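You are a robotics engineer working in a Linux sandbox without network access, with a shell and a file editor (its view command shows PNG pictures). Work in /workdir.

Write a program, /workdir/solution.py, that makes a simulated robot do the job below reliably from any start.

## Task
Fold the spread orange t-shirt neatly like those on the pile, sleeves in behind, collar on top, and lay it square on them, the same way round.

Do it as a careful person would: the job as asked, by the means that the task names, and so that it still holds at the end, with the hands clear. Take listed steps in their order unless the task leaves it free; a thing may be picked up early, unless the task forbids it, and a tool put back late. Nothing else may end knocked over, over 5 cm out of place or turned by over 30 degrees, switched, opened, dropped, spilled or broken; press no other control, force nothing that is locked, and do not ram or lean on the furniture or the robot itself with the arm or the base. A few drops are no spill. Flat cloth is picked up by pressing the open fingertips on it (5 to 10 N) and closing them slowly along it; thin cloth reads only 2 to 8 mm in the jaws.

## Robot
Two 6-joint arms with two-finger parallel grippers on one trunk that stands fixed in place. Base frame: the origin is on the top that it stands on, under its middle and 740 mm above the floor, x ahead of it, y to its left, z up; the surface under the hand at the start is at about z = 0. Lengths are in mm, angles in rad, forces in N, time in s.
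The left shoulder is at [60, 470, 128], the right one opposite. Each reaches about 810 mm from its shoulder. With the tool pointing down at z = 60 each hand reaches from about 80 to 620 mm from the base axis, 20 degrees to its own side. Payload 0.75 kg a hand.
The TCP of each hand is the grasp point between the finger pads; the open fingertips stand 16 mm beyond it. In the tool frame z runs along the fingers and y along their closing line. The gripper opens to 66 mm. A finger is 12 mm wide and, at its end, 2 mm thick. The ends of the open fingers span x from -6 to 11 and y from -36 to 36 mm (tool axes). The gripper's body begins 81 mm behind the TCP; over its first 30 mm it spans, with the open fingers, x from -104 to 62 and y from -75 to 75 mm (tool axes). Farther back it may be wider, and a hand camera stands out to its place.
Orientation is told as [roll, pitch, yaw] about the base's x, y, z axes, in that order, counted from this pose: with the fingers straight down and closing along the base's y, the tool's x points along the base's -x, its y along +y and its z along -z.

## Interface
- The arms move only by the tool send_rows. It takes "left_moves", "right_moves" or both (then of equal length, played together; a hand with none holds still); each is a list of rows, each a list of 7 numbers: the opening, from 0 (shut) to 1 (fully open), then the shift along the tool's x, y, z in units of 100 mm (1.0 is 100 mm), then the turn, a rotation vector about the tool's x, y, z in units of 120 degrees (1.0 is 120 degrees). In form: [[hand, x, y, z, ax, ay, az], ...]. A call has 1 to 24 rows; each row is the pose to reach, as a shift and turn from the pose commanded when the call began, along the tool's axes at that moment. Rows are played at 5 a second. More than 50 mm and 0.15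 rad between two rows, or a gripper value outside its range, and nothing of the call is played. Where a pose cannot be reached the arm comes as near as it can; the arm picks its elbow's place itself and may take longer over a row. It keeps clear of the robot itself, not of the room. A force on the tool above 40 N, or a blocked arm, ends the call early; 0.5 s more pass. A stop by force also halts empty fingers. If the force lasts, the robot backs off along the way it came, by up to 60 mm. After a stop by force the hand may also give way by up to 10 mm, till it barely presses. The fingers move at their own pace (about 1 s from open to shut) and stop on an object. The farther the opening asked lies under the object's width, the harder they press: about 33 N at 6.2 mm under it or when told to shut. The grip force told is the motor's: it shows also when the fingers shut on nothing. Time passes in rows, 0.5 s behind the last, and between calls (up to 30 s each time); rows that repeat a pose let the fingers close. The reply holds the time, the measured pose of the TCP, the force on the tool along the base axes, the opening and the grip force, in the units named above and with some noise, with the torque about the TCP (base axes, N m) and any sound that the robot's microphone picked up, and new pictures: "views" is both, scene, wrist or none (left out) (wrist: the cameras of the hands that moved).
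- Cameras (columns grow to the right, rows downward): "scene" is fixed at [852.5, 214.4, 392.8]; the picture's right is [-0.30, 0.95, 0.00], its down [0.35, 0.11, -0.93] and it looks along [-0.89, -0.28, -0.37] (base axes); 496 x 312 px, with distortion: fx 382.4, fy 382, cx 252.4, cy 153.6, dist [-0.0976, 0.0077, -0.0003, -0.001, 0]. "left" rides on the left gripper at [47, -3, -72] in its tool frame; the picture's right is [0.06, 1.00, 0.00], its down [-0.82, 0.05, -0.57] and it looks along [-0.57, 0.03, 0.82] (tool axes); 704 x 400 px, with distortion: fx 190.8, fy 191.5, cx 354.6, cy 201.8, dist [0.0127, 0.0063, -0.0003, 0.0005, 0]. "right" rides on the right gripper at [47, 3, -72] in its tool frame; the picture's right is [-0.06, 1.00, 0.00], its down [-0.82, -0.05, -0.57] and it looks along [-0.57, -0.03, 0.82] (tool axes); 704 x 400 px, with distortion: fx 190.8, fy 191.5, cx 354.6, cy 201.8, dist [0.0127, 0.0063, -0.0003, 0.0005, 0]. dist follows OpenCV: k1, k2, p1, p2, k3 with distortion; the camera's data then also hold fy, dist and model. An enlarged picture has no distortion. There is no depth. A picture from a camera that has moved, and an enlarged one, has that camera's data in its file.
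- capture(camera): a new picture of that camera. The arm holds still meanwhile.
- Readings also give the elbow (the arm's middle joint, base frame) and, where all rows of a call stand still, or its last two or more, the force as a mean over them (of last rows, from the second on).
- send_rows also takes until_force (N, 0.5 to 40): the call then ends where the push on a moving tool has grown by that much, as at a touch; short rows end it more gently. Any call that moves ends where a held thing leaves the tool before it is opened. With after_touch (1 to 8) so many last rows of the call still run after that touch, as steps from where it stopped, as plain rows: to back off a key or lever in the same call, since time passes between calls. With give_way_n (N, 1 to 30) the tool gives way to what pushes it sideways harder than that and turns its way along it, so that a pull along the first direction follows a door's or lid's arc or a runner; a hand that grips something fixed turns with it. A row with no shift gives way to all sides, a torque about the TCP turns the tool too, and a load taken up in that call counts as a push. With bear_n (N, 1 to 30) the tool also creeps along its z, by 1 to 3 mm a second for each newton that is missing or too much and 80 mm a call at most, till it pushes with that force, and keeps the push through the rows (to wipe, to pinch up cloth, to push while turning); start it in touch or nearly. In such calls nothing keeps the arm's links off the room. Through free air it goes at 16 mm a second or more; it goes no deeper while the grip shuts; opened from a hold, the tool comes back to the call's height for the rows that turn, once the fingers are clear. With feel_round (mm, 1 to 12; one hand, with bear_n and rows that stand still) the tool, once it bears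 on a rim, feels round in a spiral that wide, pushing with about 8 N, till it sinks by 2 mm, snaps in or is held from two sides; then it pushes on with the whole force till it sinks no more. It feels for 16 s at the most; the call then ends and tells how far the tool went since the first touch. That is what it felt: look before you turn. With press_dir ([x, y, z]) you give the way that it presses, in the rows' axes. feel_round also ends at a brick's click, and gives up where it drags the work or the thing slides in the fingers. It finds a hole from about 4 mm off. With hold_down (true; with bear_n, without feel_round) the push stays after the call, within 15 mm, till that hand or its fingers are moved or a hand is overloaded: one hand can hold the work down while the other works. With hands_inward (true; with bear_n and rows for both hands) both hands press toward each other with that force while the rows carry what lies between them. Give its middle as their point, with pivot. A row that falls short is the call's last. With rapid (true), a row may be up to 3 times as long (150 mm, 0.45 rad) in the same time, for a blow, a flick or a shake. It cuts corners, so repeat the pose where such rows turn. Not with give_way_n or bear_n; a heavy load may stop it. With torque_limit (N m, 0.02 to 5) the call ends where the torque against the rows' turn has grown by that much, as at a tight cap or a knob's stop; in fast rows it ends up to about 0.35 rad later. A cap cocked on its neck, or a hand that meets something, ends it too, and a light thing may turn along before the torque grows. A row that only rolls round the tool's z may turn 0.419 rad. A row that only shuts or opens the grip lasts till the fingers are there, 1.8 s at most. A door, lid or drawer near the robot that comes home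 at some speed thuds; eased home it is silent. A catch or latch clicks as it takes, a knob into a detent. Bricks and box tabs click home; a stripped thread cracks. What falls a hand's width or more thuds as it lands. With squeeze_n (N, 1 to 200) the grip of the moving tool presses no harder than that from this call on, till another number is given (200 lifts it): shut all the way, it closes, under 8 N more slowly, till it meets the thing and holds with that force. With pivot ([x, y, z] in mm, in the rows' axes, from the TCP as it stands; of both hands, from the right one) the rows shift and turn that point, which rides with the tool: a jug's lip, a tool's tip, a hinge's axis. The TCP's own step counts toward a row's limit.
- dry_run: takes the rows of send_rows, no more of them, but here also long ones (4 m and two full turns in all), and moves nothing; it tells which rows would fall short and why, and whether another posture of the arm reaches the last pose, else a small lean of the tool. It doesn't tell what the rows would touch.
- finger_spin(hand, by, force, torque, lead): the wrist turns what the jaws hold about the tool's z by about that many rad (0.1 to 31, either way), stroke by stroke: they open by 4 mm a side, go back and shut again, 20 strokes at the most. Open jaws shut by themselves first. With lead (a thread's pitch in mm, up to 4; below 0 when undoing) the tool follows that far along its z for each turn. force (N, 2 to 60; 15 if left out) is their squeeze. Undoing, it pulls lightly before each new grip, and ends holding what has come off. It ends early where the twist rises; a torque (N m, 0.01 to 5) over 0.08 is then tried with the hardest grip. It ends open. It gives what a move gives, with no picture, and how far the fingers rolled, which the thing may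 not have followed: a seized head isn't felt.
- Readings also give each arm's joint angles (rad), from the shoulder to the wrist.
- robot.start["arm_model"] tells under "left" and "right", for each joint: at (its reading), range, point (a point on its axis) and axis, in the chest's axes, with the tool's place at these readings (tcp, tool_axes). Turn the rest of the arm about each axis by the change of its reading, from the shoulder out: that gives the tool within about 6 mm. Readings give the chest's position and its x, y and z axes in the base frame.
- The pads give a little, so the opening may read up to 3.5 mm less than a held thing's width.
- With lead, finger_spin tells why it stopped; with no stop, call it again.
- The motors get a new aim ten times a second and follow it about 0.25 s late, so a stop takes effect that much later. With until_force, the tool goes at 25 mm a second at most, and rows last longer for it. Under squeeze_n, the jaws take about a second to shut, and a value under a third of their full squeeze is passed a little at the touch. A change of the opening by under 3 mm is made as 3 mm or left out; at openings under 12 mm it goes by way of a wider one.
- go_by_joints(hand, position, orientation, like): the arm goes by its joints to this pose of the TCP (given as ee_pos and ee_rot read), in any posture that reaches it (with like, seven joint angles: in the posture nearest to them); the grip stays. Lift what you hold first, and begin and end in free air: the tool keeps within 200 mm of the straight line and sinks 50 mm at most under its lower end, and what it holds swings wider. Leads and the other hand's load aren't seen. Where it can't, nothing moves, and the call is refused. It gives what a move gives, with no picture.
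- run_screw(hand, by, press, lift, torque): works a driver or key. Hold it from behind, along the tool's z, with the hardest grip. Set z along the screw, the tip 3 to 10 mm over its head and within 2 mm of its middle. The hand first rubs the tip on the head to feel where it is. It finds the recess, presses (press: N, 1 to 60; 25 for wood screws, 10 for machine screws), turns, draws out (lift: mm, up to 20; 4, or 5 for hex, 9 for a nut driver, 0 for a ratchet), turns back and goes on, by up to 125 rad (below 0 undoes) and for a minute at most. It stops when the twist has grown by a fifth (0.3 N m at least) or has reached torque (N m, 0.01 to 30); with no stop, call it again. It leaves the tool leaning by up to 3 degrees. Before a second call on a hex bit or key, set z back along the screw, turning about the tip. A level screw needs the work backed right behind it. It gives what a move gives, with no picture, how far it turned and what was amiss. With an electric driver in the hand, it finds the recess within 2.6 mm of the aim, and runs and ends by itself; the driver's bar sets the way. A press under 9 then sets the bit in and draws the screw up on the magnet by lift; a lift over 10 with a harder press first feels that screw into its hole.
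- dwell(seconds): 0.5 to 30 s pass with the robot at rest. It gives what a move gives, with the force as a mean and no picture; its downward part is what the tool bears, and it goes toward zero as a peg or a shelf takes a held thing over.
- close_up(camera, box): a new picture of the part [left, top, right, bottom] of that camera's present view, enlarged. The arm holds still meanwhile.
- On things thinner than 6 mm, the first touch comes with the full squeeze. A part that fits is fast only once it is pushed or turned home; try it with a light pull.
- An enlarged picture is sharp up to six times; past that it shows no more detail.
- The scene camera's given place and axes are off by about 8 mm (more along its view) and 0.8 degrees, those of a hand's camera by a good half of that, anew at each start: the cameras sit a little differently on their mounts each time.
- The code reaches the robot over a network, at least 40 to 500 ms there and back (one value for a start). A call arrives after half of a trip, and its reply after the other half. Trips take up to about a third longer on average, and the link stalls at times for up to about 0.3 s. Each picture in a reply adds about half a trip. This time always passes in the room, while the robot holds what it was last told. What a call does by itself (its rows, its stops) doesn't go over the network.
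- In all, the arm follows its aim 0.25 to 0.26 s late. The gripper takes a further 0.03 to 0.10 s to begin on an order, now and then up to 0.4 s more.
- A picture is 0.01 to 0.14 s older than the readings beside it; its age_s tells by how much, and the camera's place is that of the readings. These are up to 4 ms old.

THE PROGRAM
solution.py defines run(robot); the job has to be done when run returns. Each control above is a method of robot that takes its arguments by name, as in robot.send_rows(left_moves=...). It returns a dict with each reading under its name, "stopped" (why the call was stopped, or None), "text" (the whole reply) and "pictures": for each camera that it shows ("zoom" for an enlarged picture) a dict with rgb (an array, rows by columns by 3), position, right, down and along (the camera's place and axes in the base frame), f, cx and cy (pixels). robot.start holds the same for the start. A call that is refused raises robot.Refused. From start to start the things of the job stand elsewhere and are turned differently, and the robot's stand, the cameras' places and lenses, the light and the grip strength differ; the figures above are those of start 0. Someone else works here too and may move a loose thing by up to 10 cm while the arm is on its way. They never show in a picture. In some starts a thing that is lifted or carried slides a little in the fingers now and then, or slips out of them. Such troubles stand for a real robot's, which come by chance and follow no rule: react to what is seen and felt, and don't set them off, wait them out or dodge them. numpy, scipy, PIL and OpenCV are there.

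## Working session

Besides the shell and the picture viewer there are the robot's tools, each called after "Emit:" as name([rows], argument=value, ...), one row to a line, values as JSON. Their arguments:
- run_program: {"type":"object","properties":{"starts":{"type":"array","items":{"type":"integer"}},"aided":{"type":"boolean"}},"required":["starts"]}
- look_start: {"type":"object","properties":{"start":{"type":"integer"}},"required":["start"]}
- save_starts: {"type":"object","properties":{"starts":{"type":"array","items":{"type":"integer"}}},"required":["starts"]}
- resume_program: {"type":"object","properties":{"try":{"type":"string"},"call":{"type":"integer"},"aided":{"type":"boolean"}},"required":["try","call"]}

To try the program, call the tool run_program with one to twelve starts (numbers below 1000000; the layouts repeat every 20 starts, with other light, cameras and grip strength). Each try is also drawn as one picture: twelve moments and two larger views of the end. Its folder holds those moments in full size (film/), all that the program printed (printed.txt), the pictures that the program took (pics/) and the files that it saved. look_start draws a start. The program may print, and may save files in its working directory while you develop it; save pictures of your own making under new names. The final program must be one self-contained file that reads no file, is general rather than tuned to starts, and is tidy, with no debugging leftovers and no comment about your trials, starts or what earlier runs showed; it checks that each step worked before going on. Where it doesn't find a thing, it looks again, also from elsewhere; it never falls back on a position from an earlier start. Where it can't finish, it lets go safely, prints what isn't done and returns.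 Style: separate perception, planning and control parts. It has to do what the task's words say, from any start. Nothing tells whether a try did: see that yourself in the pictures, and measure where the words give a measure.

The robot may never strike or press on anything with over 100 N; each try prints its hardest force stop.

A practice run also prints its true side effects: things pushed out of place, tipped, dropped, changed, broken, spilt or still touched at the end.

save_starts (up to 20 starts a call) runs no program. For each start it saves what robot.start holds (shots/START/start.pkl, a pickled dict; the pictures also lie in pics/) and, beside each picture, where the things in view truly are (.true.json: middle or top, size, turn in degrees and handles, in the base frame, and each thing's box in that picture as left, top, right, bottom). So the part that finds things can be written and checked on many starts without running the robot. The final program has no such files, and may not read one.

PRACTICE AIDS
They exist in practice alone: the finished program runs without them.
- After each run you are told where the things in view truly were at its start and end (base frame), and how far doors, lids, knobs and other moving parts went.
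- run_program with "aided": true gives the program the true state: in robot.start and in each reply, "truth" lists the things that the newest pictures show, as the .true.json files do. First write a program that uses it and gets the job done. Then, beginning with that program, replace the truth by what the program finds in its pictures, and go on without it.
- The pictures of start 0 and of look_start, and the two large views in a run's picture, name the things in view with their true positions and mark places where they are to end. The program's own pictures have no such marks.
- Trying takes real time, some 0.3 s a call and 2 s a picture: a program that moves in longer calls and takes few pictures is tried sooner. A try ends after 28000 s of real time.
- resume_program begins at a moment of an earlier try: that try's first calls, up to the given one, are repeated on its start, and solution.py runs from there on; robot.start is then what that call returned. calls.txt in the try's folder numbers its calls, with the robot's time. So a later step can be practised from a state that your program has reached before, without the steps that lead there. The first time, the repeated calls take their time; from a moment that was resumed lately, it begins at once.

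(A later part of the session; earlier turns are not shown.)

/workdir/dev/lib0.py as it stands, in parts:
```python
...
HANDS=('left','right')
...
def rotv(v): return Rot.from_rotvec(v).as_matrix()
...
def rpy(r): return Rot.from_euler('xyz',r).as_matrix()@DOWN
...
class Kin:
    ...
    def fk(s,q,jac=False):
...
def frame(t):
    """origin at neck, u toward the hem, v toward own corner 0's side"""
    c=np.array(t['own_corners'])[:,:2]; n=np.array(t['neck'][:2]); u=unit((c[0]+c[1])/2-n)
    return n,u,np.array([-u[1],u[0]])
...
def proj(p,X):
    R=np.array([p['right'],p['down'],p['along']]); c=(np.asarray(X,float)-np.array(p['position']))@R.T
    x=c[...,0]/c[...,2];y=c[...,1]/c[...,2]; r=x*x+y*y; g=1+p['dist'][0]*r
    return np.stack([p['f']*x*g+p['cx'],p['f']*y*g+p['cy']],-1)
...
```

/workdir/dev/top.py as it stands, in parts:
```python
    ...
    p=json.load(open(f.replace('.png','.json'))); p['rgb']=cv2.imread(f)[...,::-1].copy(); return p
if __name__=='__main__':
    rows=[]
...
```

View /workdir/dev/v.png

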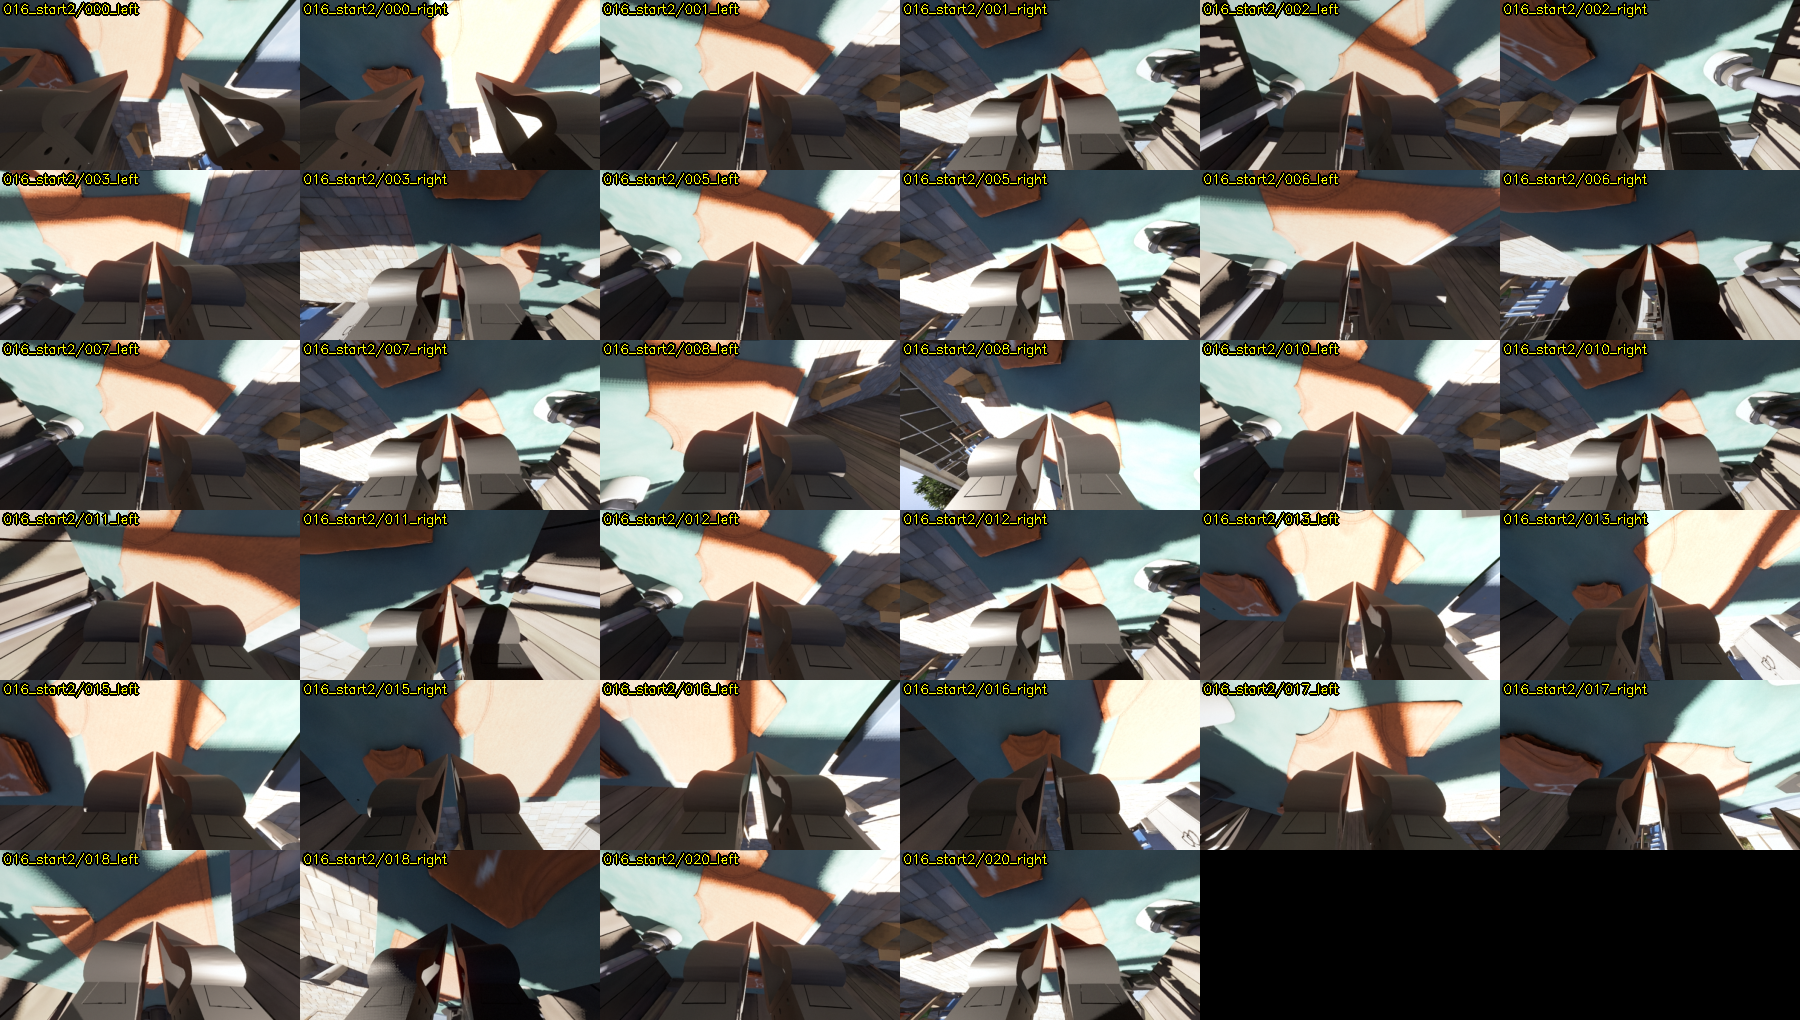

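```bash
cd /workdir; cat > dev/cal.py <<'E'
import pickle,sys,numpy as np,cv2
sys.path.insert(0,'dev')
from lib0 import *
from scipy.ndimage import map_coordinates
from scipy.optimize import least_squares
def rays(p,uv):
    K=np.array([[p['f'],0,p['cx']],[0,p.get('fy',p['f']),p['cy']],[0,0,1.]])
    xy=cv2.undistortPoints(np.asarray(uv,float).reshape(-1,1,2),K,np.array(p.get('dist',[0]*5),float)).reshape(-1,2)
    return np.c_[xy,np.ones(len(xy))]
def edges(p,gap):
    im=cv2.GaussianBlur(p['rgb'].astype('f4'),(0,0),0.8); R,G,B=im.transpose(2,0,1)
    w=(R-(G+B)/2)/(im.max(2)+12)
    top=np.clip((im.max(2)-215)/35,0,1)
    H,W=w.shape; blk=np.zeros((H,W),'u1')
    if gap is not None:
        cv2.fillPoly(blk,[np.array([(320,150),(390,150),(480,200),(560,215),(590,400),(120,400),(150,215),(230,200)] if gap<10 else [(0,185),(310,145),(260,400),(450,400),(400,145),(704,185),(704,400),(0,400)])],1)
    cs,_=cv2.findContours((w>0.0).astype('u1'),cv2.RETR_LIST,cv2.CHAIN_APPROX_NONE)
    P=[]
    for c in cs:
        c=c[:,0].astype(float)
        if len(c)<40: continue
        t=np.roll(c,-3,0)-np.roll(c,3,0); n=np.c_[-t[:,1],t[:,0]]/(np.linalg.norm(t,axis=1)[:,None]+1e-9)
        s=np.arange(-4,4.1,.5); X=c[:,None]+n[:,None]*s[:,None]
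        pr=map_coordinates(w,[X[...,1],X[...,0]],order=1,mode='nearest'); tp=map_coordinates(top,[X[:,0,1],X[:,0,0]],order=1,mode='nearest'); tp2=map_coordinates(top,[X[:,-1,1],X[:,-1,0]],order=1,mode='nearest')
        a,b=pr[:,:3].mean(1),pr[:,-3:].mean(1)
        ok=(a>0.2-0.16*tp)&(b<-0.09+0.075*tp2)&(blk[c[:,1].astype(int),c[:,0].astype(int)]==0)&(c.min(1)>4)&(c[:,0]<W-5)&(c[:,1]<H-5)
        f=np.clip((pr-b[:,None])/(a-b+1e-9)[:,None],0,1); e=-4.25+f.sum(1)*.5
        P.append((c+n*e[:,None])[ok])
    return np.vstack(P+[np.zeros((0,2))])
HALF=np.array([(-2,0),(-5,28),(-17,51),(-6,62),(22,137),(52,195),(88,253),(178,204),(163,166),(300,166),(434,166),(434,0)],float)
def outline(half): return np.vstack([half,half[-2:0:-1]*[1,-1]])
def pdist(P,poly):
    a=poly; d=np.roll(poly,-1,0)-a; L=(d*d).sum(1); t=np.clip(((P[:,None]-a)*d).sum(2)/L,0,1); e=P[:,None]-a-t[...,None]*d
    D=np.linalg.norm(e,axis=2); k=D.argmin(1); i=np.arange(len(P)); n=np.c_[d[:,1],-d[:,0]]
    return D[i,k]*np.sign((e[i,k]*n[k]).sum(1))*-1,k
def hit(C,R,r,z=2.5):
    d=r@R.T; return C[:2]+d[:,:2]*((z-C[2])/np.minimum(d[:,2],-0.05))[:,None]
def load(i):
    c=pickle.load(open(f'runs/016_start{i}/cal.pkl','rb')); kin={h:Kin(c['am'][h],np.array([0,0,128.])) for h in HANDS}
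    n,u,v=frame(c['D'][-1]['truth']['shirt'])
    for d in c['D']:
        p=d['pic']; d['uv']=edges(p,d['gap']); r=rays(p,d['uv']) if len(d['uv']) else np.zeros((0,3))
        d['C']=np.array(p['position']); d['R']=np.array([p['right'],p['down'],p['along']]).T
        X=hit(d['C'],d['R'],r); ok=np.abs(pdist((X-n)@np.array([u,v]).T,outline(HALF))[0])<55
        ok&=~((X[:,1]<-165)&(X[:,0]>290))
        d['r']=r[ok][::4]; d['uv']=d['uv'][ok][::4]; d['qq']=np.array(d['q'])[Kin.J]; d['kin']=kin[d['h']]
    return c['D'],(n,np.array([u,v]).T)
if __name__=='__main__':
    np.set_printoptions(precision=1,suppress=True,linewidth=200)
    D,(n,M)=load(int(sys.argv[1])); ims=[]
    for h in HANDS:
      for k,d in enumerate([d for d in D if d['h']==h]):
        p=np.array(d['p'])
        def res(x):
            E=rotv(np.radians(x[3:])); C=p+E@(d['C']-p)+x[:3]
            return pdist((hit(C,E@d['R'],d['r'])-n)@M,outline(HALF))[0]
        if len(d['r'])<60: continue
        x=np.zeros(6)
        for fs in(20,5,1.5): s=least_squares(lambda x:np.r_[res(x),x/[15,15,15,8,8,8]],x,loss='cauchy',f_scale=fs); x=s.x
        sd=np.sqrt(np.diag(np.linalg.inv(s.jac.T@s.jac)))*2
        print(h[0],k,len(d['r']),x[:3],x[3:],'tool',rpy(d['rot']).T@x[3:],'sd',sd,'res %.1f'%np.median(np.abs(res(x))),d['qq'])
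E
python3 dev/cal.py 16; python3 dev/cal.py 6
```

```text
l 3 77 [-18.8   4.    7.4] [-2.3 -3.9  1.3] tool [-4.2 -1.8 -1.3] sd [3.1 2.3 8.1 0.6 1.2 0.2] res 0.3 [ 0.5  0.5  1.  -0.   1.6 -1.2]
l 15 64 [-18.7  -1.8  -7.3] [-1.9 -1.9  1.3] tool [-2.6 -0.4 -1.2] sd [3.8 4.4 9.3 1.5 1.3 0.7] res 0.3 [ 0.5  0.4  1.4  0.   1.4 -1.7]
r 0 111 [-26.4 -14.6 -24.6] [ 4.1 -3.6  1.3] tool [-4.1 -3.6 -1.3] sd [2.8 2.4 2.5 0.4 0.6 0.2] res 0.5 [1.1 0.6 0.6 0.  2.  1.1]
r 5 64 [11.8 16.3 12.4] [-1.4  1.3 -1.5] tool [-0.7  1.4  1.9] sd [3.3 2.7 4.4 1.9 0.5 0.4] res 0.3 [ 0.6  0.   2.   0.4  0.9 -1.1]
r 11 104 [-11.7  21.5   5.7] [-1.5  0.3 -0.3] tool [1.5 0.3 0.3] sd [2.2 7.6 7.1 1.3 0.6 0.4] res 0.4 [1.1 0.3 1.2 0.  1.7 1.1]
r 12 76 [-11.2  -6.1 -21.1] [ 4.4  0.5 -0.5] tool [-4.4  0.5 -0.6] sd [1.7 1.4 2.2 0.4 0.5 0.2] res 0.3 [0.8 0.5 1.1 0.2 1.8 0.9]
r 14 76 [-1.4 11.4 -4.3] [ 0.8  1.4 -1.5] tool [-1.3  0.7  1.6] sd [8.7 2.3 4.4 1.  3.5 0.5] res 0.3 [ 1.2 -0.   1.9 -0.1  1.1  0.6]
l 0 94 [ -7.2   9.5 -18.8] [-1.  -3.9  1.9] tool [ 1.  -3.8 -1.9] sd [2.  2.1 2.4 0.5 0.5 0.2] res 0.3 [0.7 0.2 1.4 0.  1.6 0.7]
l 1 110 [-14.1  20.6 -20.8] [-5.4 -7.3  3.3] tool [-6.2 -6.6 -3.3] sd [5.4 7.2 2.9 2.  1.4 0.4] res 0.4 [ 0.7 -0.   1.6  0.   1.6 -0.7]
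l 2 64 [  9.7  -5.2 -28.6] [-0.8 -5.8  1.6] tool [-5.1 -2.8 -1.6] sd [ 5.1  9.2 10.6  2.7  2.6  0.5] res 0.5 [ 1.1 -0.3  2.  -0.   1.5 -0.1]
l 3 138 [-14.6  -6.  -18.9] [ 2.4 -3.4  2.5] tool [-3.   2.8 -2.5] sd [1.9 4.5 6.8 1.1 1.1 0.5] res 0.2 [ 0.5  0.5  1.   0.   1.6 -1.2]
l 4 110 [-13.8  19.5 -20.9] [-5.1 -7.2  3.3] tool [-6.3 -6.2 -3.3] sd [5.5 7.2 2.9 1.9 1.4 0.4] res 0.3 [ 0.7 -0.   1.6  0.   1.6 -0.7]
l 5 144 [ -7.7  -1.  -19.4] [-1.5 -2.5  1.6] tool [-3.  -1.5 -0.4] sd [1.2 2.2 1.3 1.3 0.4 0.4] res 0.2 [ 0.4 -0.1  2.1  0.4  1.  -1.4]
l 6 102 [-11.1  17.4 -21.5] [-4.7 -6.6  3.2] tool [-5.7 -5.7 -3.1] sd [5.6 7.6 3.6 2.1 1.4 0.4] res 0.3 [ 0.7 -0.   1.6  0.   1.6 -0.7]
l 7 111 [  2.6  13.2 -11.2] [-10.6  -3.6  -0.2] tool [-3.5 -9.5 -4.9] sd [ 3.1 15.8  2.4  5.7  1.1  0.4] res 0.3 [ 1.  -0.2  2.1 -0.5  1.  -0.4]
l 8 101 [-12.5  19.5 -21.5] [-5.  -7.1  3.3] tool [-6.2 -6.1 -3.3] sd [5.8 8.1 3.7 2.2 1.4 0.4] res 0.4 [ 0.7 -0.   1.6 -0.   1.6 -0.7]
l 9 135 [-16.5   6.  -19.2] [ 0.8 -5.9  2.9] tool [-5.9 -0.7 -3. ] sd [4.9 8.1 4.5 2.6 1.8 0.9] res 0.1 [ 0.5  0.4  1.3  0.2  1.9 -1. ]
l 10 108 [-13.5  19.2 -20.8] [-4.9 -7.   3.3] tool [-6.1 -6.1 -3.2] sd [5.9 7.7 3.  2.1 1.5 0.5] res 0.4 [ 0.7 -0.   1.6  0.   1.6 -0.7]
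l 11 105 [-11.2 -20.1 -10.3] [ 2.6 -6.2  2.5] tool [-2.6 -6.2 -2.4] sd [1.9 4.4 2.1 0.6 0.5 0.3] res 0.5 [ 1.   0.   1.5 -0.   1.6  1. ]
l 12 75 [ -5.4  -8.  -10.5] [ 3.1 -3.8  1.6] tool [-2.6 -3.8 -2.3] sd [ 1.8 14.5  7.8  2.6  0.4  0.3] res 0.2 [0.7 0.2 1.4 0.2 1.7 0.7]
l 13 81 [ -3.3   1.8 -24.2] [ 0.2 -3.7  2.1] tool [-0.2 -3.7 -2. ] sd [2.4 0.9 2.9 0.4 0.5 0.7] res 0.3 [ 0.5 -0.2  1.8  0.   1.5  0.5]
l 14 100 [  1.6 -12.   -8.3] [-0.  -4.2  1. ] tool [-2.5 -3.5 -0.7] sd [5.9 2.5 2.3 1.  2.8 0.4] res 0.3 [ 1.1 -0.2  2.2 -0.1  1.1  0.5]
l 16 107 [-14.4  20.1 -20.3] [-5.3 -7.4  3.3] tool [-6.4 -6.5 -3.3] sd [5.9 7.8 3.1 2.1 1.5 0.5] res 0.4 [ 0.7 -0.   1.6  0.   1.6 -0.7]
```

```bash
cd /workdir; cat > dev/t.py <<'E'
import pickle,numpy as np,cv2,json,sys
sys.path.insert(0,'dev')
from cal import *
from top import proj as pj
# chroma scatter of sure-shirt and sure-table pixels against brightness
import matplotlib; matplotlib.use('Agg')
E
python3 -c "import matplotlib" ; cat > dev/t.py <<'E'
import pickle,numpy as np,cv2,json,sys
sys.path.insert(0,'dev')
from cal import *
np.set_printoptions(precision=2,suppress=True,linewidth=200)
for i in range(20):
    s=pickle.load(open(f'shots/{i}/start.pkl','rb')); t=json.load(open(f'shots/{i}/pics/000_scene.true.json'))['things'][0]; n,u,v=frame(t); o=[]
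    for c in('scene','left','right'):
        p=s['pictures'][c]; H,W=p['rgb'].shape[:2]; uv=np.stack(np.meshgrid(np.arange(0,W,3),np.arange(0,150 if c!='scene' else H,3)),-1).reshape(-1,2)
        X=hit(np.array(p['position']),np.array([p['right'],p['down'],p['along']]).T,rays(p,uv)); d=np.array([cv2.pointPolygonTest(outline(HALF).astype('f4'),tuple(q),True) for q in (X-n)@np.array([u,v]).T])
        col=p['rgb'][uv[:,1],uv[:,0]].astype(float)
        for m in(d>45,(d<-45)&(X[:,0]>130)&(X[:,0]<580)&(X[:,1]>-130)&(X[:,1]<480)):
            k=col[m]
            if len(k)<10: o.append('-'); continue
            k=k[k.max(1)>=np.percentile(k.max(1),80)]; o.append('%3d,%3d,%3d'%tuple(np.median(k,0)))
        o.append('|')
    print('%2d'%i,*o)
E
python3 dev/t.py
```

```text
 0 250,206,170 172,213,210 | 255,210,158 198,242,237 | 236,195,155 115,153,160 |
 1 255,224,190 186,215,202 | 248,209,172 189,226,222 | 255,208,165 196,226,215 |
 2 237,209,186 178,205,196 | 248,230,206 221,240,234 | 255,255,238  95,117,118 |
 3 242,211,182 174,204,188 | 244,195,149 180,205,189 | 255,213,166 199,227,212 |
 4 234,189,152 155,192,184 | 233,170,119 157,190,180 | 245,178,125 170,198,186 |
 5 255,226,199 192,220,205 | 255,231,196 223,249,244 | 246,218,187 193,228,216 |
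 6 255,229,187 199,237,229 | 255,236,177 218,255,245 | 255,205,150 201,227,211 |
 7 241,185,145 155,196,192 | 255,200,146 178,224,219 | 251,166,112 141,175,171 |
 8 238,199,166 169,196,181 | 255,205,155 191,223,209 | 241,190,145 173,200,190 |
 9 255,200,153 179,213,202 | 233,179,132 168,198,190 | 249,192,143 175,207,197 |
10 243,183,139 151,187,181 | 207,133, 89 134,166,163 | 255,184,128 208,234,225 |
11 255,206,158 176,211,198 | 226,164,116 150,184,177 | 201,149,102 134,165,154 |
12 249,221,193 183,219,211 | 255,211,163 197,229,214 | 255,215,175 196,229,224 |
13 255,235,207 202,239,228 | 255,234,184 225,248,227 | 246,200,161 186,209,197 |
14 255,206,164 174,212,206 | 255,178,124 182,195,178 | 245,184,137 175,200,191 |
15 246,202,167 173,202,187 | 255,205,158 195,222,211 | 250,209,160 183,221,205 |
16 240,202,172 180,214,209 | 255,208,145 201,230,205 | 213,172,128 148,181,173 |
17 248,192,148 159,195,185 | 232,168,117 152,186,177 | 255,205,144 195,233,220 |
18 232,198,170 171,198,187 | 239,193,151 184,216,207 | 236,178,132 180,190,174 |
19 255,213,179 193,222,208 | 236,192,155 175,200,192 | 235,191,153 172,200,190 |Traceback (most recent call last):
  File "<string>", line 1, in <module>
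    import matplotlib
ModuleNotFoundError: No module named 'matplotlib'
```

```bash
cd /workdir; python3 - <<'E'
s=open('dev/cal.py').read()
s=s.replace("w=(R-(G+B)/2)/(im.max(2)+12)","w=(R-0.75*G-0.25*B)/(im.max(2)+12)")
s=s.replace("top=np.clip((im.max(2)-215)/35,0,1)","top=np.clip((G-170)/85,0,1)")
s=s.replace("(a>0.2-0.16*tp)&(b<-0.09+0.075*tp2)","(a>0.14-0.13*tp)&(b<-0.03+0.028*tp2)")
s=s.replace("P.append((c+n*e[:,None])[ok])","P.append(np.c_[c+n*e[:,None],n][ok])").replace("np.zeros((0,2))])","np.zeros((0,4))])")
s=s.replace("d['uv']=edges(p,d['gap']); r=rays(p,d['uv']) if len(d['uv']) else np.zeros((0,3))","e=edges(p,d['gap']); e=e if len(e) else np.ones((1,4)); d['uv']=e[:,:2]; r=rays(p,d['uv']); r2=rays(p,e[:,:2]+e[:,2:])")
s=s.replace("        ok&=~(","        ok&=pdist((hit(d['C'],d['R'],r2)-n)@np.array([u,v]).T,outline(HALF))[0]>pdist((X-n)@np.array([u,v]).T,outline(HALF))[0]\n        ok&=~(")
s+='''
    for d in D[::2][:9]+D[1::2][8:17]:
        im=d['pic']['rgb'][...,::-1].copy()
        for q in d['uv']: cv2.circle(im,(int(q[0]+.5),int(q[1]+.5)),2,(255,0,0),-1)
        ims.append(cv2.resize(im[:280],None,fx=.45,fy=.45,interpolation=cv2.INTER_AREA))
    cv2.imwrite('dev/v.png',np.vstack([np.hstack(ims[k:k+6]) for k in(0,6,12)]))
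'''
open('dev/cal.py','w').write(s)
E
python3 dev/cal.py 16 | cut -c1-150
```

```text
l 0 117 [-32.3   5.  -16. ] [-3.7 -6.1  0.5] tool [ 3.7 -6.1 -0.5] sd [1.9 2.9 2.9 0.5 0.4 0.2] res 0.8 [ 0.7 -0.1  1.4 -0.   1.8  0.7]
l 1 116 [-16.    2.1  -3.3] [-3.1 -3.5  1.1] tool [-2.9 -3.7 -1.1] sd [2.7 2.8 1.8 0.7 0.4 0.2] res 0.4 [ 0.7 -0.   1.6 -0.   1.6 -0.7]
l 2 90 [ 7.1 15.4 -4. ] [-8.4  2.2  0.4] tool [ 5.1 -7.1 -0.4] sd [ 4.9 11.8  2.4  3.1  1.6  0.4] res 0.5 [ 1.1 -0.3  2.  -0.   1.5 -0.1]
l 3 165 [-20.4   4.9  15.7] [-2.5 -5.1  1.3] tool [-5.4 -1.9 -1.3] sd [1.6 1.2 1.  0.3 0.3 0.1] res 0.3 [ 0.5  0.5  1.  -0.   1.6 -1.2]
l 4 116 [-15.5   1.6  -2.6] [-3.  -3.5  1. ] tool [-3.  -3.6 -1. ] sd [2.6 2.6 1.6 0.7 0.4 0.2] res 0.4 [ 0.7 -0.   1.6 -0.   1.6 -0.7]
l 5 175 [-11.    1.3  -3.5] [-1.9 -2.8  2. ] tool [-3.4 -1.9 -0.8] sd [1.  0.7 0.8 0.4 0.2 0.2] res 0.3 [ 0.4 -0.1  2.1  0.4  1.  -1.4]
l 6 116 [-15.5   1.3  -3.9] [-3.1 -3.4  1. ] tool [-2.8 -3.7 -1. ] sd [2.6 2.7 1.7 0.7 0.4 0.2] res 0.4 [ 0.7 -0.   1.6  0.   1.6 -0.7]
l 7 127 [-20.3  -4.6  -8.1] [-3.1 -3.1 -0.4] tool [-3.1 -3.  -1.1] sd [1.6 2.5 1.5 0.8 0.4 0.2] res 0.5 [ 1.  -0.2  2.1 -0.5  1.1 -0.4]
l 8 116 [-15.5   2.2  -3.9] [-3.1 -3.6  1. ] tool [-3.  -3.7 -1.1] sd [2.5 2.8 1.7 0.7 0.4 0.2] res 0.4 [ 0.7 -0.   1.6 -0.   1.6 -0.7]
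l 9 174 [-18.7   1.6  -2.8] [-1.7 -4.6  1.6] tool [-4.6 -2.2 -0.6] sd [1.7 1.4 0.5 0.5 0.3 0.2] res 0.2 [ 0.5  0.4  1.3  0.2  1.9 -1. ]
l 10 116 [-15.2   1.2  -2.8] [-3.  -3.3  1.1] tool [-2.7 -3.5 -1. ] sd [2.4 2.6 1.5 0.7 0.4 0.2] res 0.4 [ 0.7 -0.   1.6  0.   1.6 -0.7]
l 11 110 [-25.8  -9.1  -8.2] [-2.1 -4.9  0.5] tool [ 2.1 -4.9 -0.6] sd [2.9 5.  1.4 0.7 0.7 0.3] res 0.4 [ 1.   0.   1.5 -0.   1.6  1. ]
l 12 106 [-26.7   0.8  -5.3] [-2.6 -5.8  1.1] tool [ 2.8 -5.8 -0.5] sd [1.9 2.1 1.1 0.4 0.5 0.1] res 0.5 [0.7 0.2 1.4 0.2 1.7 0.7]
l 13 89 [-11.3  -0.1 -14.6] [-3.7 -1.9  0.6] tool [ 3.7 -1.9 -0.6] sd [1.3 1.4 3.3 0.5 0.2 0.2] res 0.2 [ 0.5 -0.1  1.8  0.   1.5  0.5]
l 14 132 [-17.5 -12.4  -3.9] [-3.  -4.7  1.1] tool [-0.3 -5.6 -1. ] sd [2.9 2.1 0.9 0.5 1.3 0.2] res 0.3 [ 1.1 -0.2  2.2 -0.1  1.1  0.5]
l 15 152 [-17.   -4.   12.9] [ 0.3 -5.8  1.6] tool [-4.5  3.7 -1.6] sd [2.2 1.7 1.  0.8 0.6 0.1] res 0.3 [ 0.5  0.4  1.4  0.   1.4 -1.7]
l 16 116 [-15.9   1.7  -3.3] [-3.1 -3.6  1. ] tool [-3.  -3.6 -1. ] sd [2.7 2.5 1.6 0.6 0.4 0.2] res 0.4 [ 0.7  0.   1.6  0.   1.6 -0.7]
r 0 137 [-22.1 -13.2 -22.9] [ 3.8 -2.5  1.1] tool [-3.8 -2.5 -1.1] sd [1.6 2.3 2.5 0.4 0.4 0.2] res 0.7 [1.1 0.6 0.6 0.  2.  1.1]
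r 5 72 [11.7 17.3 13.1] [-1.9  1.2 -1.3] tool [-0.6  1.9  1.7] sd [3.3 2.7 4.4 1.9 0.4 0.4] res 0.4 [ 0.6  0.   2.   0.4  0.9 -1.1]
r 11 96 [-12.1  19.1   3.6] [-1.1  0.1 -0.2] tool [1.1 0.1 0.2] sd [2.2 7.6 7.3 1.3 0.7 0.4] res 0.4 [1.1 0.3 1.2 0.  1.7 1.1]
r 12 80 [-11.   -6.  -20.8] [ 4.4  0.5 -0.5] tool [-4.4  0.5 -0.6] sd [1.6 1.3 2.1 0.3 0.4 0.2] res 0.2 [0.8 0.5 1.1 0.2 1.8 0.9]
r 13 72 [-10.8   5.  -22.5] [ 3.8  0.1 -1.1] tool [-3.8  0.1  1. ] sd [3.7 1.4 5.2 0.5 0.8 0.6] res 0.3 [ 0.7 -0.   1.7  0.   1.5  0.7]
r 14 72 [-1.2 11.6 -3.5] [ 0.7  1.7 -1.5] tool [-1.3  1.   1.7] sd [9.  2.8 5.  1.1 3.5 0.6] res 0.3 [ 1.2 -0.   1.9 -0.1  1.1  0.6]
```

View /workdir/dev/v.png

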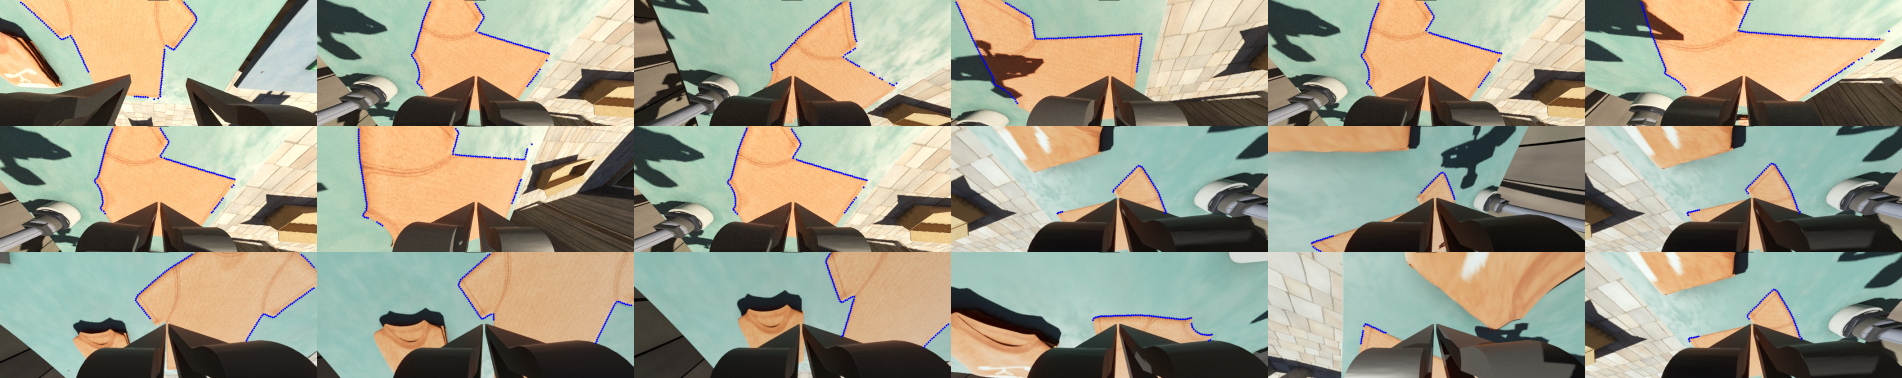

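```bash
cd /workdir; cat > dev/cal2.py <<'E'
import sys; sys.path.insert(0,'dev')
from cal import *
np.set_printoptions(precision=1,suppress=True,linewidth=200)
def prep(d):
    k=d['kin']; p,R,J=k.fk(d['qq'],True); d['fk']=(p,R)
    # gravity torque of hand + links
    w=p-199.7*R[:,2]; A=J[3:].T; cg=p-120*R[:,2]; S=k.pt[1]
    Rr=np.eye(3);t=np.zeros(3);P=[]
    for Rj,a,pp in zip(rotv(k.ax*(d['qq']-k.at)[:,None]),k.ax,k.pt):
        P.append(Rr@pp+t); t=t+Rr@(pp-Rj@pp);Rr=Rr@Rj
    E=P[2]; tau=np.zeros(6)
    for m,c,n in((0.8,(S+E)/2,2),(0.75,(E+w)/2,3),(0.9,cg,6)):
        for j in range(n): tau[j]+=np.cross(c-P[j],[0,0,-9.81*m])@A[j]/1000
    d['tau']=tau
def campose(d,x):
    dq=np.radians(x[:6]+np.r_[0,x[12:16],0]*d['tau']+x[16:22]*(d['qq']-[.8,.1,1.5,0,1.5,0])); p,R=d['kin'].fk(d['qq']+dq); p0,R0=d['fk']; E=R@R0.T
    C=p+E@(d['C']-p0); Rc=E@d['R']
    return C+Rc@x[6:9],Rc@rotv(np.radians(x[9:12])),p-p0,E
if __name__=='__main__':
  for i in(16,6,2,5,7,13):
    D,(n,M)=load(i)
    for d in D: prep(d)
    for h in HANDS:
        V=[d for k,d in enumerate([d for d in D if d['h']==h]) if len(d['r'])>20 and k not in(4,6,8,10,16)]
        def res(x): return np.concatenate([pdist((hit(*campose(d,x)[:2],d['r'][::2])-n)@M,outline(HALF))[0] for d in V])
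        x=np.zeros(22)
        for N in(12,16,22):
            sd=np.r_[[3]*6,[4]*3,[.5]*3,[1]*4,[1]*6][:N]; full=lambda y:np.r_[y,np.zeros(22-N)]
            for fs in((20,5,1.5) if N==12 else (1.5,)): s=least_squares(lambda y:np.r_[res(full(y)),y/sd],x[:N],loss='cauchy',f_scale=fs,max_nfev=15); x=full(s.x)
            r=np.abs(res(x)); print(i,h[0],N,'res %.2f %.2f'%(np.median(r),np.percentile(r,85)),x[:6],x[6:9],x[9:12],x[12:16].round(2).tolist(),x[16:])
E
time python3 dev/cal2.py
```

```text
16 l 12 res 1.38 7.43 [ 1.1  1.9 -1.5 -0.2 -1.1  1.2] [ -2.7  -4.6 -10.9] [-0.8  0.2  0. ] [0.0, 0.0, 0.0, 0.0] [0. 0. 0. 0. 0. 0.]
16 l 16 res 1.01 7.21 [ 0.9 -0.1 -0.7  0.  -1.4  1. ] [-1.7 -4.5 -7.9] [-0.6  0.2 -0.2] [0.17, -0.01, 1.89, 0.41] [0. 0. 0. 0. 0. 0.]
16 l 22 res 1.01 4.78 [ 0.9 -0.1  7.2  0.3 -2.8  1.3] [-4.8 -3.6 -1.4] [0.1 0.4 0.2] [-0.29, -1.39, -0.08, 1.77] [-0.   0.3 -2.3 -1.3 -1.4 -0.4]
16 r 12 res 1.34 4.05 [ 0.2  1.9 -2.1  2.5  0.2  0.8] [-4.  -2.5 -1.6] [-1.3 -0.3 -0.2] [0.0, 0.0, 0.0, 0.0] [0. 0. 0. 0. 0. 0.]
16 r 16 res 1.07 5.25 [ 0.3  1.3 -2.8  2.4  0.1  1. ] [-4.3 -2.4  0.5] [-1.  -0.2 -0.1] [0.02, 0.31, -0.01, 0.42] [0. 0. 0. 0. 0. 0.]
16 r 22 res 0.86 3.84 [ 0.6  1.3 -2.5  2.1 -0.9  0.9] [-2.4 -4.5  2.8] [-1.1 -0.5 -0.2] [-0.14, 0.57, -0.92, 0.49] [-1.  -0.7 -1.5 -1.2 -0.9 -0.9]
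6 l 12 res 1.71 4.92 [ 2.4  1.4 -1.2 -3.7 -0.7  4.8] [ 1.9 -4.4  2.9] [-0.3 -0.5 -0.3] [0.0, 0.0, 0.0, 0.0] [0. 0. 0. 0. 0. 0.]
6 l 16 res 1.17 4.79 [ 2.9  0.1 -7.1 -4.3 -1.   4.3] [ 2.7 -7.6  6.6] [-0.4 -0.3 -1.4] [0.08, 1.79, 1.43, 1.1] [0. 0. 0. 0. 0. 0.]
6 l 22 res 0.77 2.78 [ 2.3  8.7  1.8 -3.6 -4.8  4.4] [-1.5 -4.  10.2] [0.6 0.4 0.2] [-2.2, 0.88, -2.2, -1.19] [-0.7  8.3 -5.1 -2.  -4.3 -0.6]
6 r 12 res 0.74 5.92 [-0.1  1.6 -1.8  0.8  2.2 -0.8] [-4.9 -4.8  5.6] [-0.5 -0.2 -0.1] [0.0, 0.0, 0.0, 0.0] [0. 0. 0. 0. 0. 0.]
6 r 16 res 0.74 6.32 [-0.4  2.   0.5  1.1  2.3 -0.9] [-3.4 -6.2  4.5] [-0.8 -0.5 -0.3] [-0.05, -0.71, -0.37, 0.19] [0. 0. 0. 0. 0. 0.]
6 r 22 res 0.58 2.99 [ 0.3  4.8 -1.5  0.7  0.4 -0.5] [-2.1 -6.6  5.6] [-0.3 -0.3 -0.2] [-0.63, 0.32, -0.43, 0.77] [-2.1  0.8 -2.4 -0.4 -1.1 -0.8]
2 l 12 res 1.07 6.77 [ 0.  -0.1  0.3  1.1 -1.2 -1.2] [-7.1 -0.9 -3.7] [0.1 0.1 0.1] [0.0, 0.0, 0.0, 0.0] [0. 0. 0. 0. 0. 0.]
2 l 16 res 0.75 7.28 [ 0.2 -0.2 -0.7  1.1 -0.9 -1.1] [-6.  -2.  -4.9] [-0.2  0.1  0.1] [0.1, 0.14, 1.04, 0.37] [0. 0. 0. 0. 0. 0.]
2 l 22 res 0.68 5.19 [ 0.3 -0.5  3.3  1.  -1.8 -0.6] [-4.9 -1.5  0.6] [ 0.3 -0.1 -0.1] [-0.2, -0.45, -0.79, 0.91] [ 0.7  0.7 -1.  -1.  -0.8  0.1]
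2 r 12 res 1.04 4.21 [ 1.4  2.5 -2.3  0.  -0.8  3.3] [  8.9  -7.  -10.3] [-1.2 -0.8 -0.3] [0.0, 0.0, 0.0, 0.0] [0. 0. 0. 0. 0. 0.]
2 r 16 res 0.92 4.16 [ 1.5  2.1 -1.9 -0.2 -0.1  3.4] [ 9.9 -8.3 -5.6] [-0.9 -0.9 -0.2] [0.02, -0.25, 2.02, 3.85] [0. 0. 0. 0. 0. 0.]
2 r 22 res 0.64 2.66 [ 1.   3.4 -1.2  0.2 -0.1  3.1] [ 14.3 -13.5  -0.2] [-1.1 -1.5 -0.2] [-0.41, -0.23, -15.1, -5.81] [  0.2  -0.7  -3.3 -11.6  -5.2  -0.8]
5 l 12 res 0.73 7.54 [ 0.9  0.4  0.1 -1.7 -0.7 -1.3] [ 5.5  4.  -0.2] [0.3 0.  0.1] [0.0, 0.0, 0.0, 0.0] [0. 0. 0. 0. 0. 0.]
5 l 16 res 0.65 7.37 [ 1.   0.3 -1.3 -1.9 -0.5 -1.3] [6.1 2.8 0.2] [ 0.2 -0.   0. ] [0.02, 0.34, 0.63, 0.03] [0. 0. 0. 0. 0. 0.]
5 l 22 res 0.59 6.77 [ 1.   0.2  2.3 -1.8 -1.  -1.2] [5.9 3.7 1.5] [0.4 0.  0.1] [-0.1, -0.42, -0.11, 0.49] [ 0.1 -0.2 -0.8 -0.4 -0.4 -0. ]
5 r 12 res 1.22 4.54 [-0.3  0.4 -0.9  2.9  1.1 -1.4] [2.8 5.1 2.8] [-0.9 -0.4 -0.5] [0.0, 0.0, 0.0, 0.0] [0. 0. 0. 0. 0. 0.]
5 r 16 res 1.23 4.63 [-0.2  0.7 -1.   2.7  1.  -1.3] [2.  6.1 0.6] [-0.9 -0.3 -0.4] [-0.0, 0.0, -0.77, 0.07] [0. 0. 0. 0. 0. 0.]
5 r 22 res 0.81 5.11 [ 0.2 13.  -0.7  2.7 -2.3 -1.1] [-0.3  6.9  6.8] [-0.4  0.1  0. ] [-2.49, 0.95, -0.84, -4.62] [-0.8  7.4 -5.8 -1.  -5.5 -0.1]
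7 l 12 res 1.11 7.48 [ 0.9  0.2  0.4 -1.  -1.6  1.1] [ 0.2 -4.5 -7.7] [-0.2  0.1 -0. ] [0.0, 0.0, 0.0, 0.0] [0. 0. 0. 0. 0. 0.]
7 l 16 res 0.82 7.87 [ 0.7 -0.4  1.1 -0.8 -1.3  0.8] [ 0.2 -5.  -7.1] [-0.2  0.2 -0.1] [0.12, -0.25, 1.04, 0.33] [0. 0. 0. 0. 0. 0.]
7 l 22 res 0.69 7.48 [ 0.8 -2.5  3.8 -0.8 -1.6  1. ] [ 0.9 -4.6 -5.1] [-0.1  0.1 -0.1] [0.38, -0.82, -0.0, 0.86] [ 0.6 -1.9 -0.4 -0.4 -0.2  0.1]
7 r 12 res 1.00 4.42 [ 1.1  0.2 -1.5  0.1  0.8 -0.7] [ 4.6 -4.8  2.3] [0.  0.1 0.1] [0.0, 0.0, 0.0, 0.0] [0. 0. 0. 0. 0. 0.]
7 r 16 res 0.59 4.59 [ 1.4  6.7 -8.9 -0.6  3.   1.3] [-11.3  -6.6 -11.2] [-0.8  3.1  0.2] [-0.32, 0.87, 1.14, -0.2] [0. 0. 0. 0. 0. 0.]
7 r 22 res 0.65 4.11 [ 1.6  3.8 -0.7 -1.2  1.1  2. ] [-7.  -5.  -8.9] [0.2 2.7 0.3] [-0.1, -0.71, 0.38, 0.36] [-0.5 -3.3 -2.6 -0.6 -2.  -1. ]
13 l 12 res 1.50 7.54 [ 0.4 -0.7  1.2  0.5 -2.7  0.7] [-9.3 -2.7  1.9] [-0.1  0.1  0. ] [0.0, 0.0, 0.0, 0.0] [0. 0. 0. 0. 0. 0.]
13 l 16 res 0.85 7.44 [ 0.7 -0.9 -0.9  0.3 -2.6  0.8] [-7.4 -3.8 -0.2] [-0.4 -0.1 -0.2] [0.16, 0.44, 0.92, 0.26] [0. 0. 0. 0. 0. 0.]
13 l 22 res 0.67 6.76 [ 0.6 -1.2  3.5  0.5 -2.9  0.7] [-6.5 -2.3  4.4] [ 0.2 -0.1 -0.1] [-0.01, -0.45, -1.04, 0.34] [ 0.8 -0.1 -1.  -1.2 -1.  -0.1]
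13 r 12 res 1.16 5.17 [ 1.4  0.9 -1.2 -1.3  0.  -0.1] [ 6.8 -4.   1.2] [-0.4 -0.9 -0.4] [0.0, 0.0, 0.0, 0.0] [0. 0. 0. 0. 0. 0.]
13 r 16 res 1.11 5.21 [ 1.5  1.9 -0.5 -1.5  0.2  0.2] [ 6.  -2.5 -2.6] [-0.4 -0.8 -0.4] [-0.05, -0.33, -1.01, 0.45] [0. 0. 0. 0. 0. 0.]
13 r 22 res 0.65 3.44 [ 1.9 11.  -0.8 -1.9 -2.5  0.8] [ 2.5 -1.8  8.5] [0.6 0.1 0. ] [-2.13, 0.79, 0.7, -3.82] [-0.2  6.  -5.  -0.5 -4.9 -0.2]
real	0m41.175s
user	0m51.685s
sys	0m0.708s
```

```bash
cd /workdir; sed -i "s/'res %.1f'%np.median(np.abs(res(x)))/'res',np.percentile(np.abs(res(x)),[50,85])/; s/'tool',rpy(d\['rot'\]).T@x\[3:\],'sd',sd,//" dev/cal.py; for i in 5 7 13 2; do echo $i; python3 dev/cal.py $i | grep -E '^(l (0|1|3|5|9|12|15)|r (0|11|12)) ' | cut -c1-120; done; python3 -c "
import pickle;c=pickle.load(open('runs/016_start5/cal.pkl','rb'))
for k in (0,2,4): print({k:v for k,v in c['D'][k]['pic'].items() if k!='rgb'},c['D'][k]['p'],c['D'][k]['rot'])"
```

```text
5
l 0 127 [-17.6   7.8  -7.9] [ 0.7 -4.4 -2.3] res [0.5 1.9] [ 0.7 -0.1  1.6  0.   1.6  0.7]
l 1 128 [-13.2   0.   -6.5] [ 0.8 -4.8 -2.1] res [0.4 1.2] [ 0.7 -0.   1.6 -0.   1.6 -0.7]
l 3 155 [-13.1  -4.   15.9] [ 0.9 -4.9 -2.4] res [0.1 0.4] [ 0.5  0.5  1.   0.   1.6 -1.2]
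l 5 137 [ 4.  -2.5 -0.9] [ 2.  -1.7 -2.5] res [0.1 0.7] [ 0.4 -0.1  2.1  0.4  1.  -1.4]
l 9 168 [-13.8  -1.4  -4. ] [ 0.2 -4.5 -2.4] res [0.1 0.5] [ 0.5  0.4  1.3  0.2  1.9 -1. ]
l 12 110 [-20.    8.6  -5.5] [ 0.4 -5.8 -2.4] res [0.4 1.1] [0.7 0.2 1.4 0.2 1.7 0.7]
l 15 143 [-13.2  -9.1  12.9] [ 1.6 -5.3 -2.5] res [0.2 1.1] [ 0.5  0.4  1.4  0.   1.4 -1.7]
r 0 105 [-11.8  -1.5  -3.9] [ 1.8 -0.4  0.9] res [0.7 1.8] [0.9 0.5 1.  0.  1.7 0.9]
r 11 88 [-5.6 25.7 18.3] [-3.1  1.3  1.3] res [0.4 1.6] [ 1.1  0.3  1.2 -0.   1.7  1.1]
r 12 101 [ -7.4  -2.1 -12.7] [3.6 0.9 0.4] res [0.4 1.2] [0.8 0.5 1.1 0.2 1.8 0.9]
7
l 0 121 [-29.1  -3.6  -9. ] [-0.4 -4.9  0.3] res [1.  2.4] [ 0.9 -0.   1.4  0.   1.8  0.9]
l 1 130 [-7.4  1.7  0.5] [ 0.  -2.6  0.5] res [0.3 1. ] [ 0.7 -0.   1.6  0.   1.6 -0.7]
l 3 136 [-14.1  -0.3  19.4] [ 0.4 -4.8  0.1] res [0.2 0.4] [ 0.5  0.5  1.   0.   1.6 -1.2]
l 5 75 [-21.3  -8.5  -2.7] [ 1.1 -4.2  0.5] res [0.2 0.5] [ 0.4 -0.1  2.1  0.4  1.  -1.4]
l 9 137 [-19.    4.1   2. ] [ 0.1 -4.9  0.4] res [0.2 0.5] [ 0.5  0.4  1.3  0.2  1.9 -1. ]
l 12 114 [-31.3  -1.4  -1.4] [ 0.1 -6.3  0.5] res [0.5 1.2] [0.7 0.3 1.4 0.2 1.7 0.7]
l 15 158 [-8.8  2.  19.4] [-1.4 -4.9  0.1] res [0.4 0.9] [ 0.5  0.4  1.4  0.   1.4 -1.7]
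r 0 113 [-22.5   8.5   7.6] [ 0.  -1.5  1.1] res [0.6 1.6] [1.  0.8 0.4 0.  2.  1. ]
r 11 83 [-18.3  33.5  20.6] [-3.2 -1.   1.6] res [0.4 1. ] [ 1.1  0.3  1.2 -0.   1.7  1.1]
r 12 100 [-16.9   4.9 -10.4] [ 2.6 -1.1  0.3] res [0.3 1.3] [0.8 0.4 1.1 0.2 1.8 0.9]
13
l 0 89 [ -7.3 -18.7  10. ] [ 0.5 -2.1  0.3] res [0.2 0.4] [ 0.4 -0.   1.5 -0.   1.7  0.4]
l 1 132 [-17.6  -7.1  -7.2] [-2.3 -2.8  0.7] res [0.4 1.2] [ 0.7 -0.   1.6 -0.   1.6 -0.7]
l 3 163 [-24.9  -1.3  13. ] [-2.4 -5.3  0.7] res [0.4 1. ] [ 0.5  0.5  1.  -0.   1.6 -1.2]
l 5 183 [-9.7 -4.1 -3.6] [-0.6 -2.   1.7] res [0.3 1. ] [ 0.4 -0.1  2.1  0.4  1.  -1.4]
l 9 165 [-27.6  -1.8  -2.9] [-2.7 -4.8  1.5] res [0.1 0.9] [ 0.5  0.4  1.3  0.2  1.9 -1. ]
l 12 107 [-24.4  -8.9  -9.8] [-2.6 -5.4  0.9] res [0.7 1.5] [0.7 0.2 1.4 0.1 1.7 0.7]
l 15 147 [-24.8  -4.3  12.7] [ 0.4 -6.4  1.3] res [0.5 2.6] [ 0.5  0.4  1.4 -0.   1.4 -1.7]
r 0 117 [-17.8   9.9   0.2] [-1.8 -2.7  0.3] res [0.5 1.3] [1.  0.6 0.7 0.  1.9 0.9]
r 11 88 [-9.2 24.9  1.7] [-3.1 -2.2  1.3] res [0.3 1.6] [ 1.1  0.3  1.2 -0.   1.7  1.1]
r 12 95 [-13.7  -0.  -19.7] [ 1.1 -2.3  0. ] res [0.4 1.3] [0.8 0.5 1.1 0.2 1.8 0.9]
2
l 0 115 [-27.3   4.1 -14.8] [-3.4 -3.5 -1.9] res [0.9 3. ] [0.9 0.  1.3 0.  1.8 0.9]
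l 1 125 [-20.4   0.7  -3.6] [-2.7 -2.3 -0.8] res [0.5 1.6] [ 0.7 -0.   1.6  0.   1.6 -0.7]
l 3 161 [-27.5   6.2  14. ] [-3.1 -4.3 -0.8] res [0.3 0.8] [ 0.5  0.5  1.   0.   1.6 -1.2]
l 5 183 [-6.3  0.5  1.9] [-0.9 -1.4 -0.1] res [0.1 0.5] [ 0.4 -0.1  2.1  0.4  1.  -1.4]
l 9 155 [-26.3   4.1  -0.7] [-3.7 -4.  -0.5] res [0.2 1.1] [ 0.5  0.4  1.3  0.2  1.9 -1. ]
l 12 93 [-28.3  -0.5  -4.5] [-3.2 -4.9 -1. ] res [0.9 2.2] [0.7 0.2 1.4 0.2 1.7 0.7]
l 15 171 [-23.5   1.6  10.1] [-1.1 -4.9 -0.3] res [0.3 1.9] [ 0.5  0.4  1.4  0.   1.4 -1.7]
r 0 79 [-23.4  15.8 -14.5] [ 1.2 -3.7 -1.8] res [0.5 2. ] [1.1 0.5 0.8 0.  1.9 1.1]
r 11 87 [-14.3  32.1   2.8] [-1.6 -1.7 -1.9] res [0.2 1.1] [1.1 0.3 1.2 0.  1.7 1.1]
r 12 89 [-21.8   9.9 -17.4] [ 1.4 -3.1 -3.9] res [0.4 1.2] [0.8 0.5 1.1 0.2 1.8 0.9]
{'position': array([271.2, 267.1, 321.8]), 'right': array([-0.058 ,  0.9982,  0.0102]), 'down': array([0.823 , 0.042 , 0.5664]), 'along': array([ 0.5651,  0.0412, -0.8241]), 'f': 190.8, 'cx': 354.6, 'cy': 201.8, 'fy': 191.5, 'dist': array([ 0.0127,  0.0063, -0.0003,  0.0005,  0.    ]), 'model': 'radial', 'age_s': 0.035} [318.5, 270.9, 249.8] [0.009, 0.01, -0.003]
{'position': array([316.6, 287.6, 301.1]), 'right': array([ 9.707e-01,  2.404e-01, -8.000e-04]), 'down': array([ 0.1979, -0.7969,  0.5709]), 'along': array([ 0.1366, -0.5543, -0.8211]), 'f': 190.8, 'cx': 354.6, 'cy': 201.8, 'fy': 191.5, 'dist': array([ 0.0127,  0.0063, -0.0003,  0.0005,  0.    ]), 'model': 'radial', 'age_s': 0.053} [328.0, 242.1, 229.4] [0.0, 0.005, -1.389]
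{'position': array([162. , 280.9, 271.7]), 'right': array([0.9086, 0.4175, 0.0044]), 'down': array([ 0.3409, -0.7481,  0.5693]), 'along': array([ 0.2411, -0.5158, -0.8221]), 'f': 190.8, 'cx': 354.6, 'cy': 201.8, 'fy': 191.5, 'dist': array([ 0.0127,  0.0063, -0.0003,  0.0005,  0.    ]), 'model': 'radial', 'age_s': 0.03} [182.5, 238.4, 199.8] [0.005, 0.007, -1.2]
```

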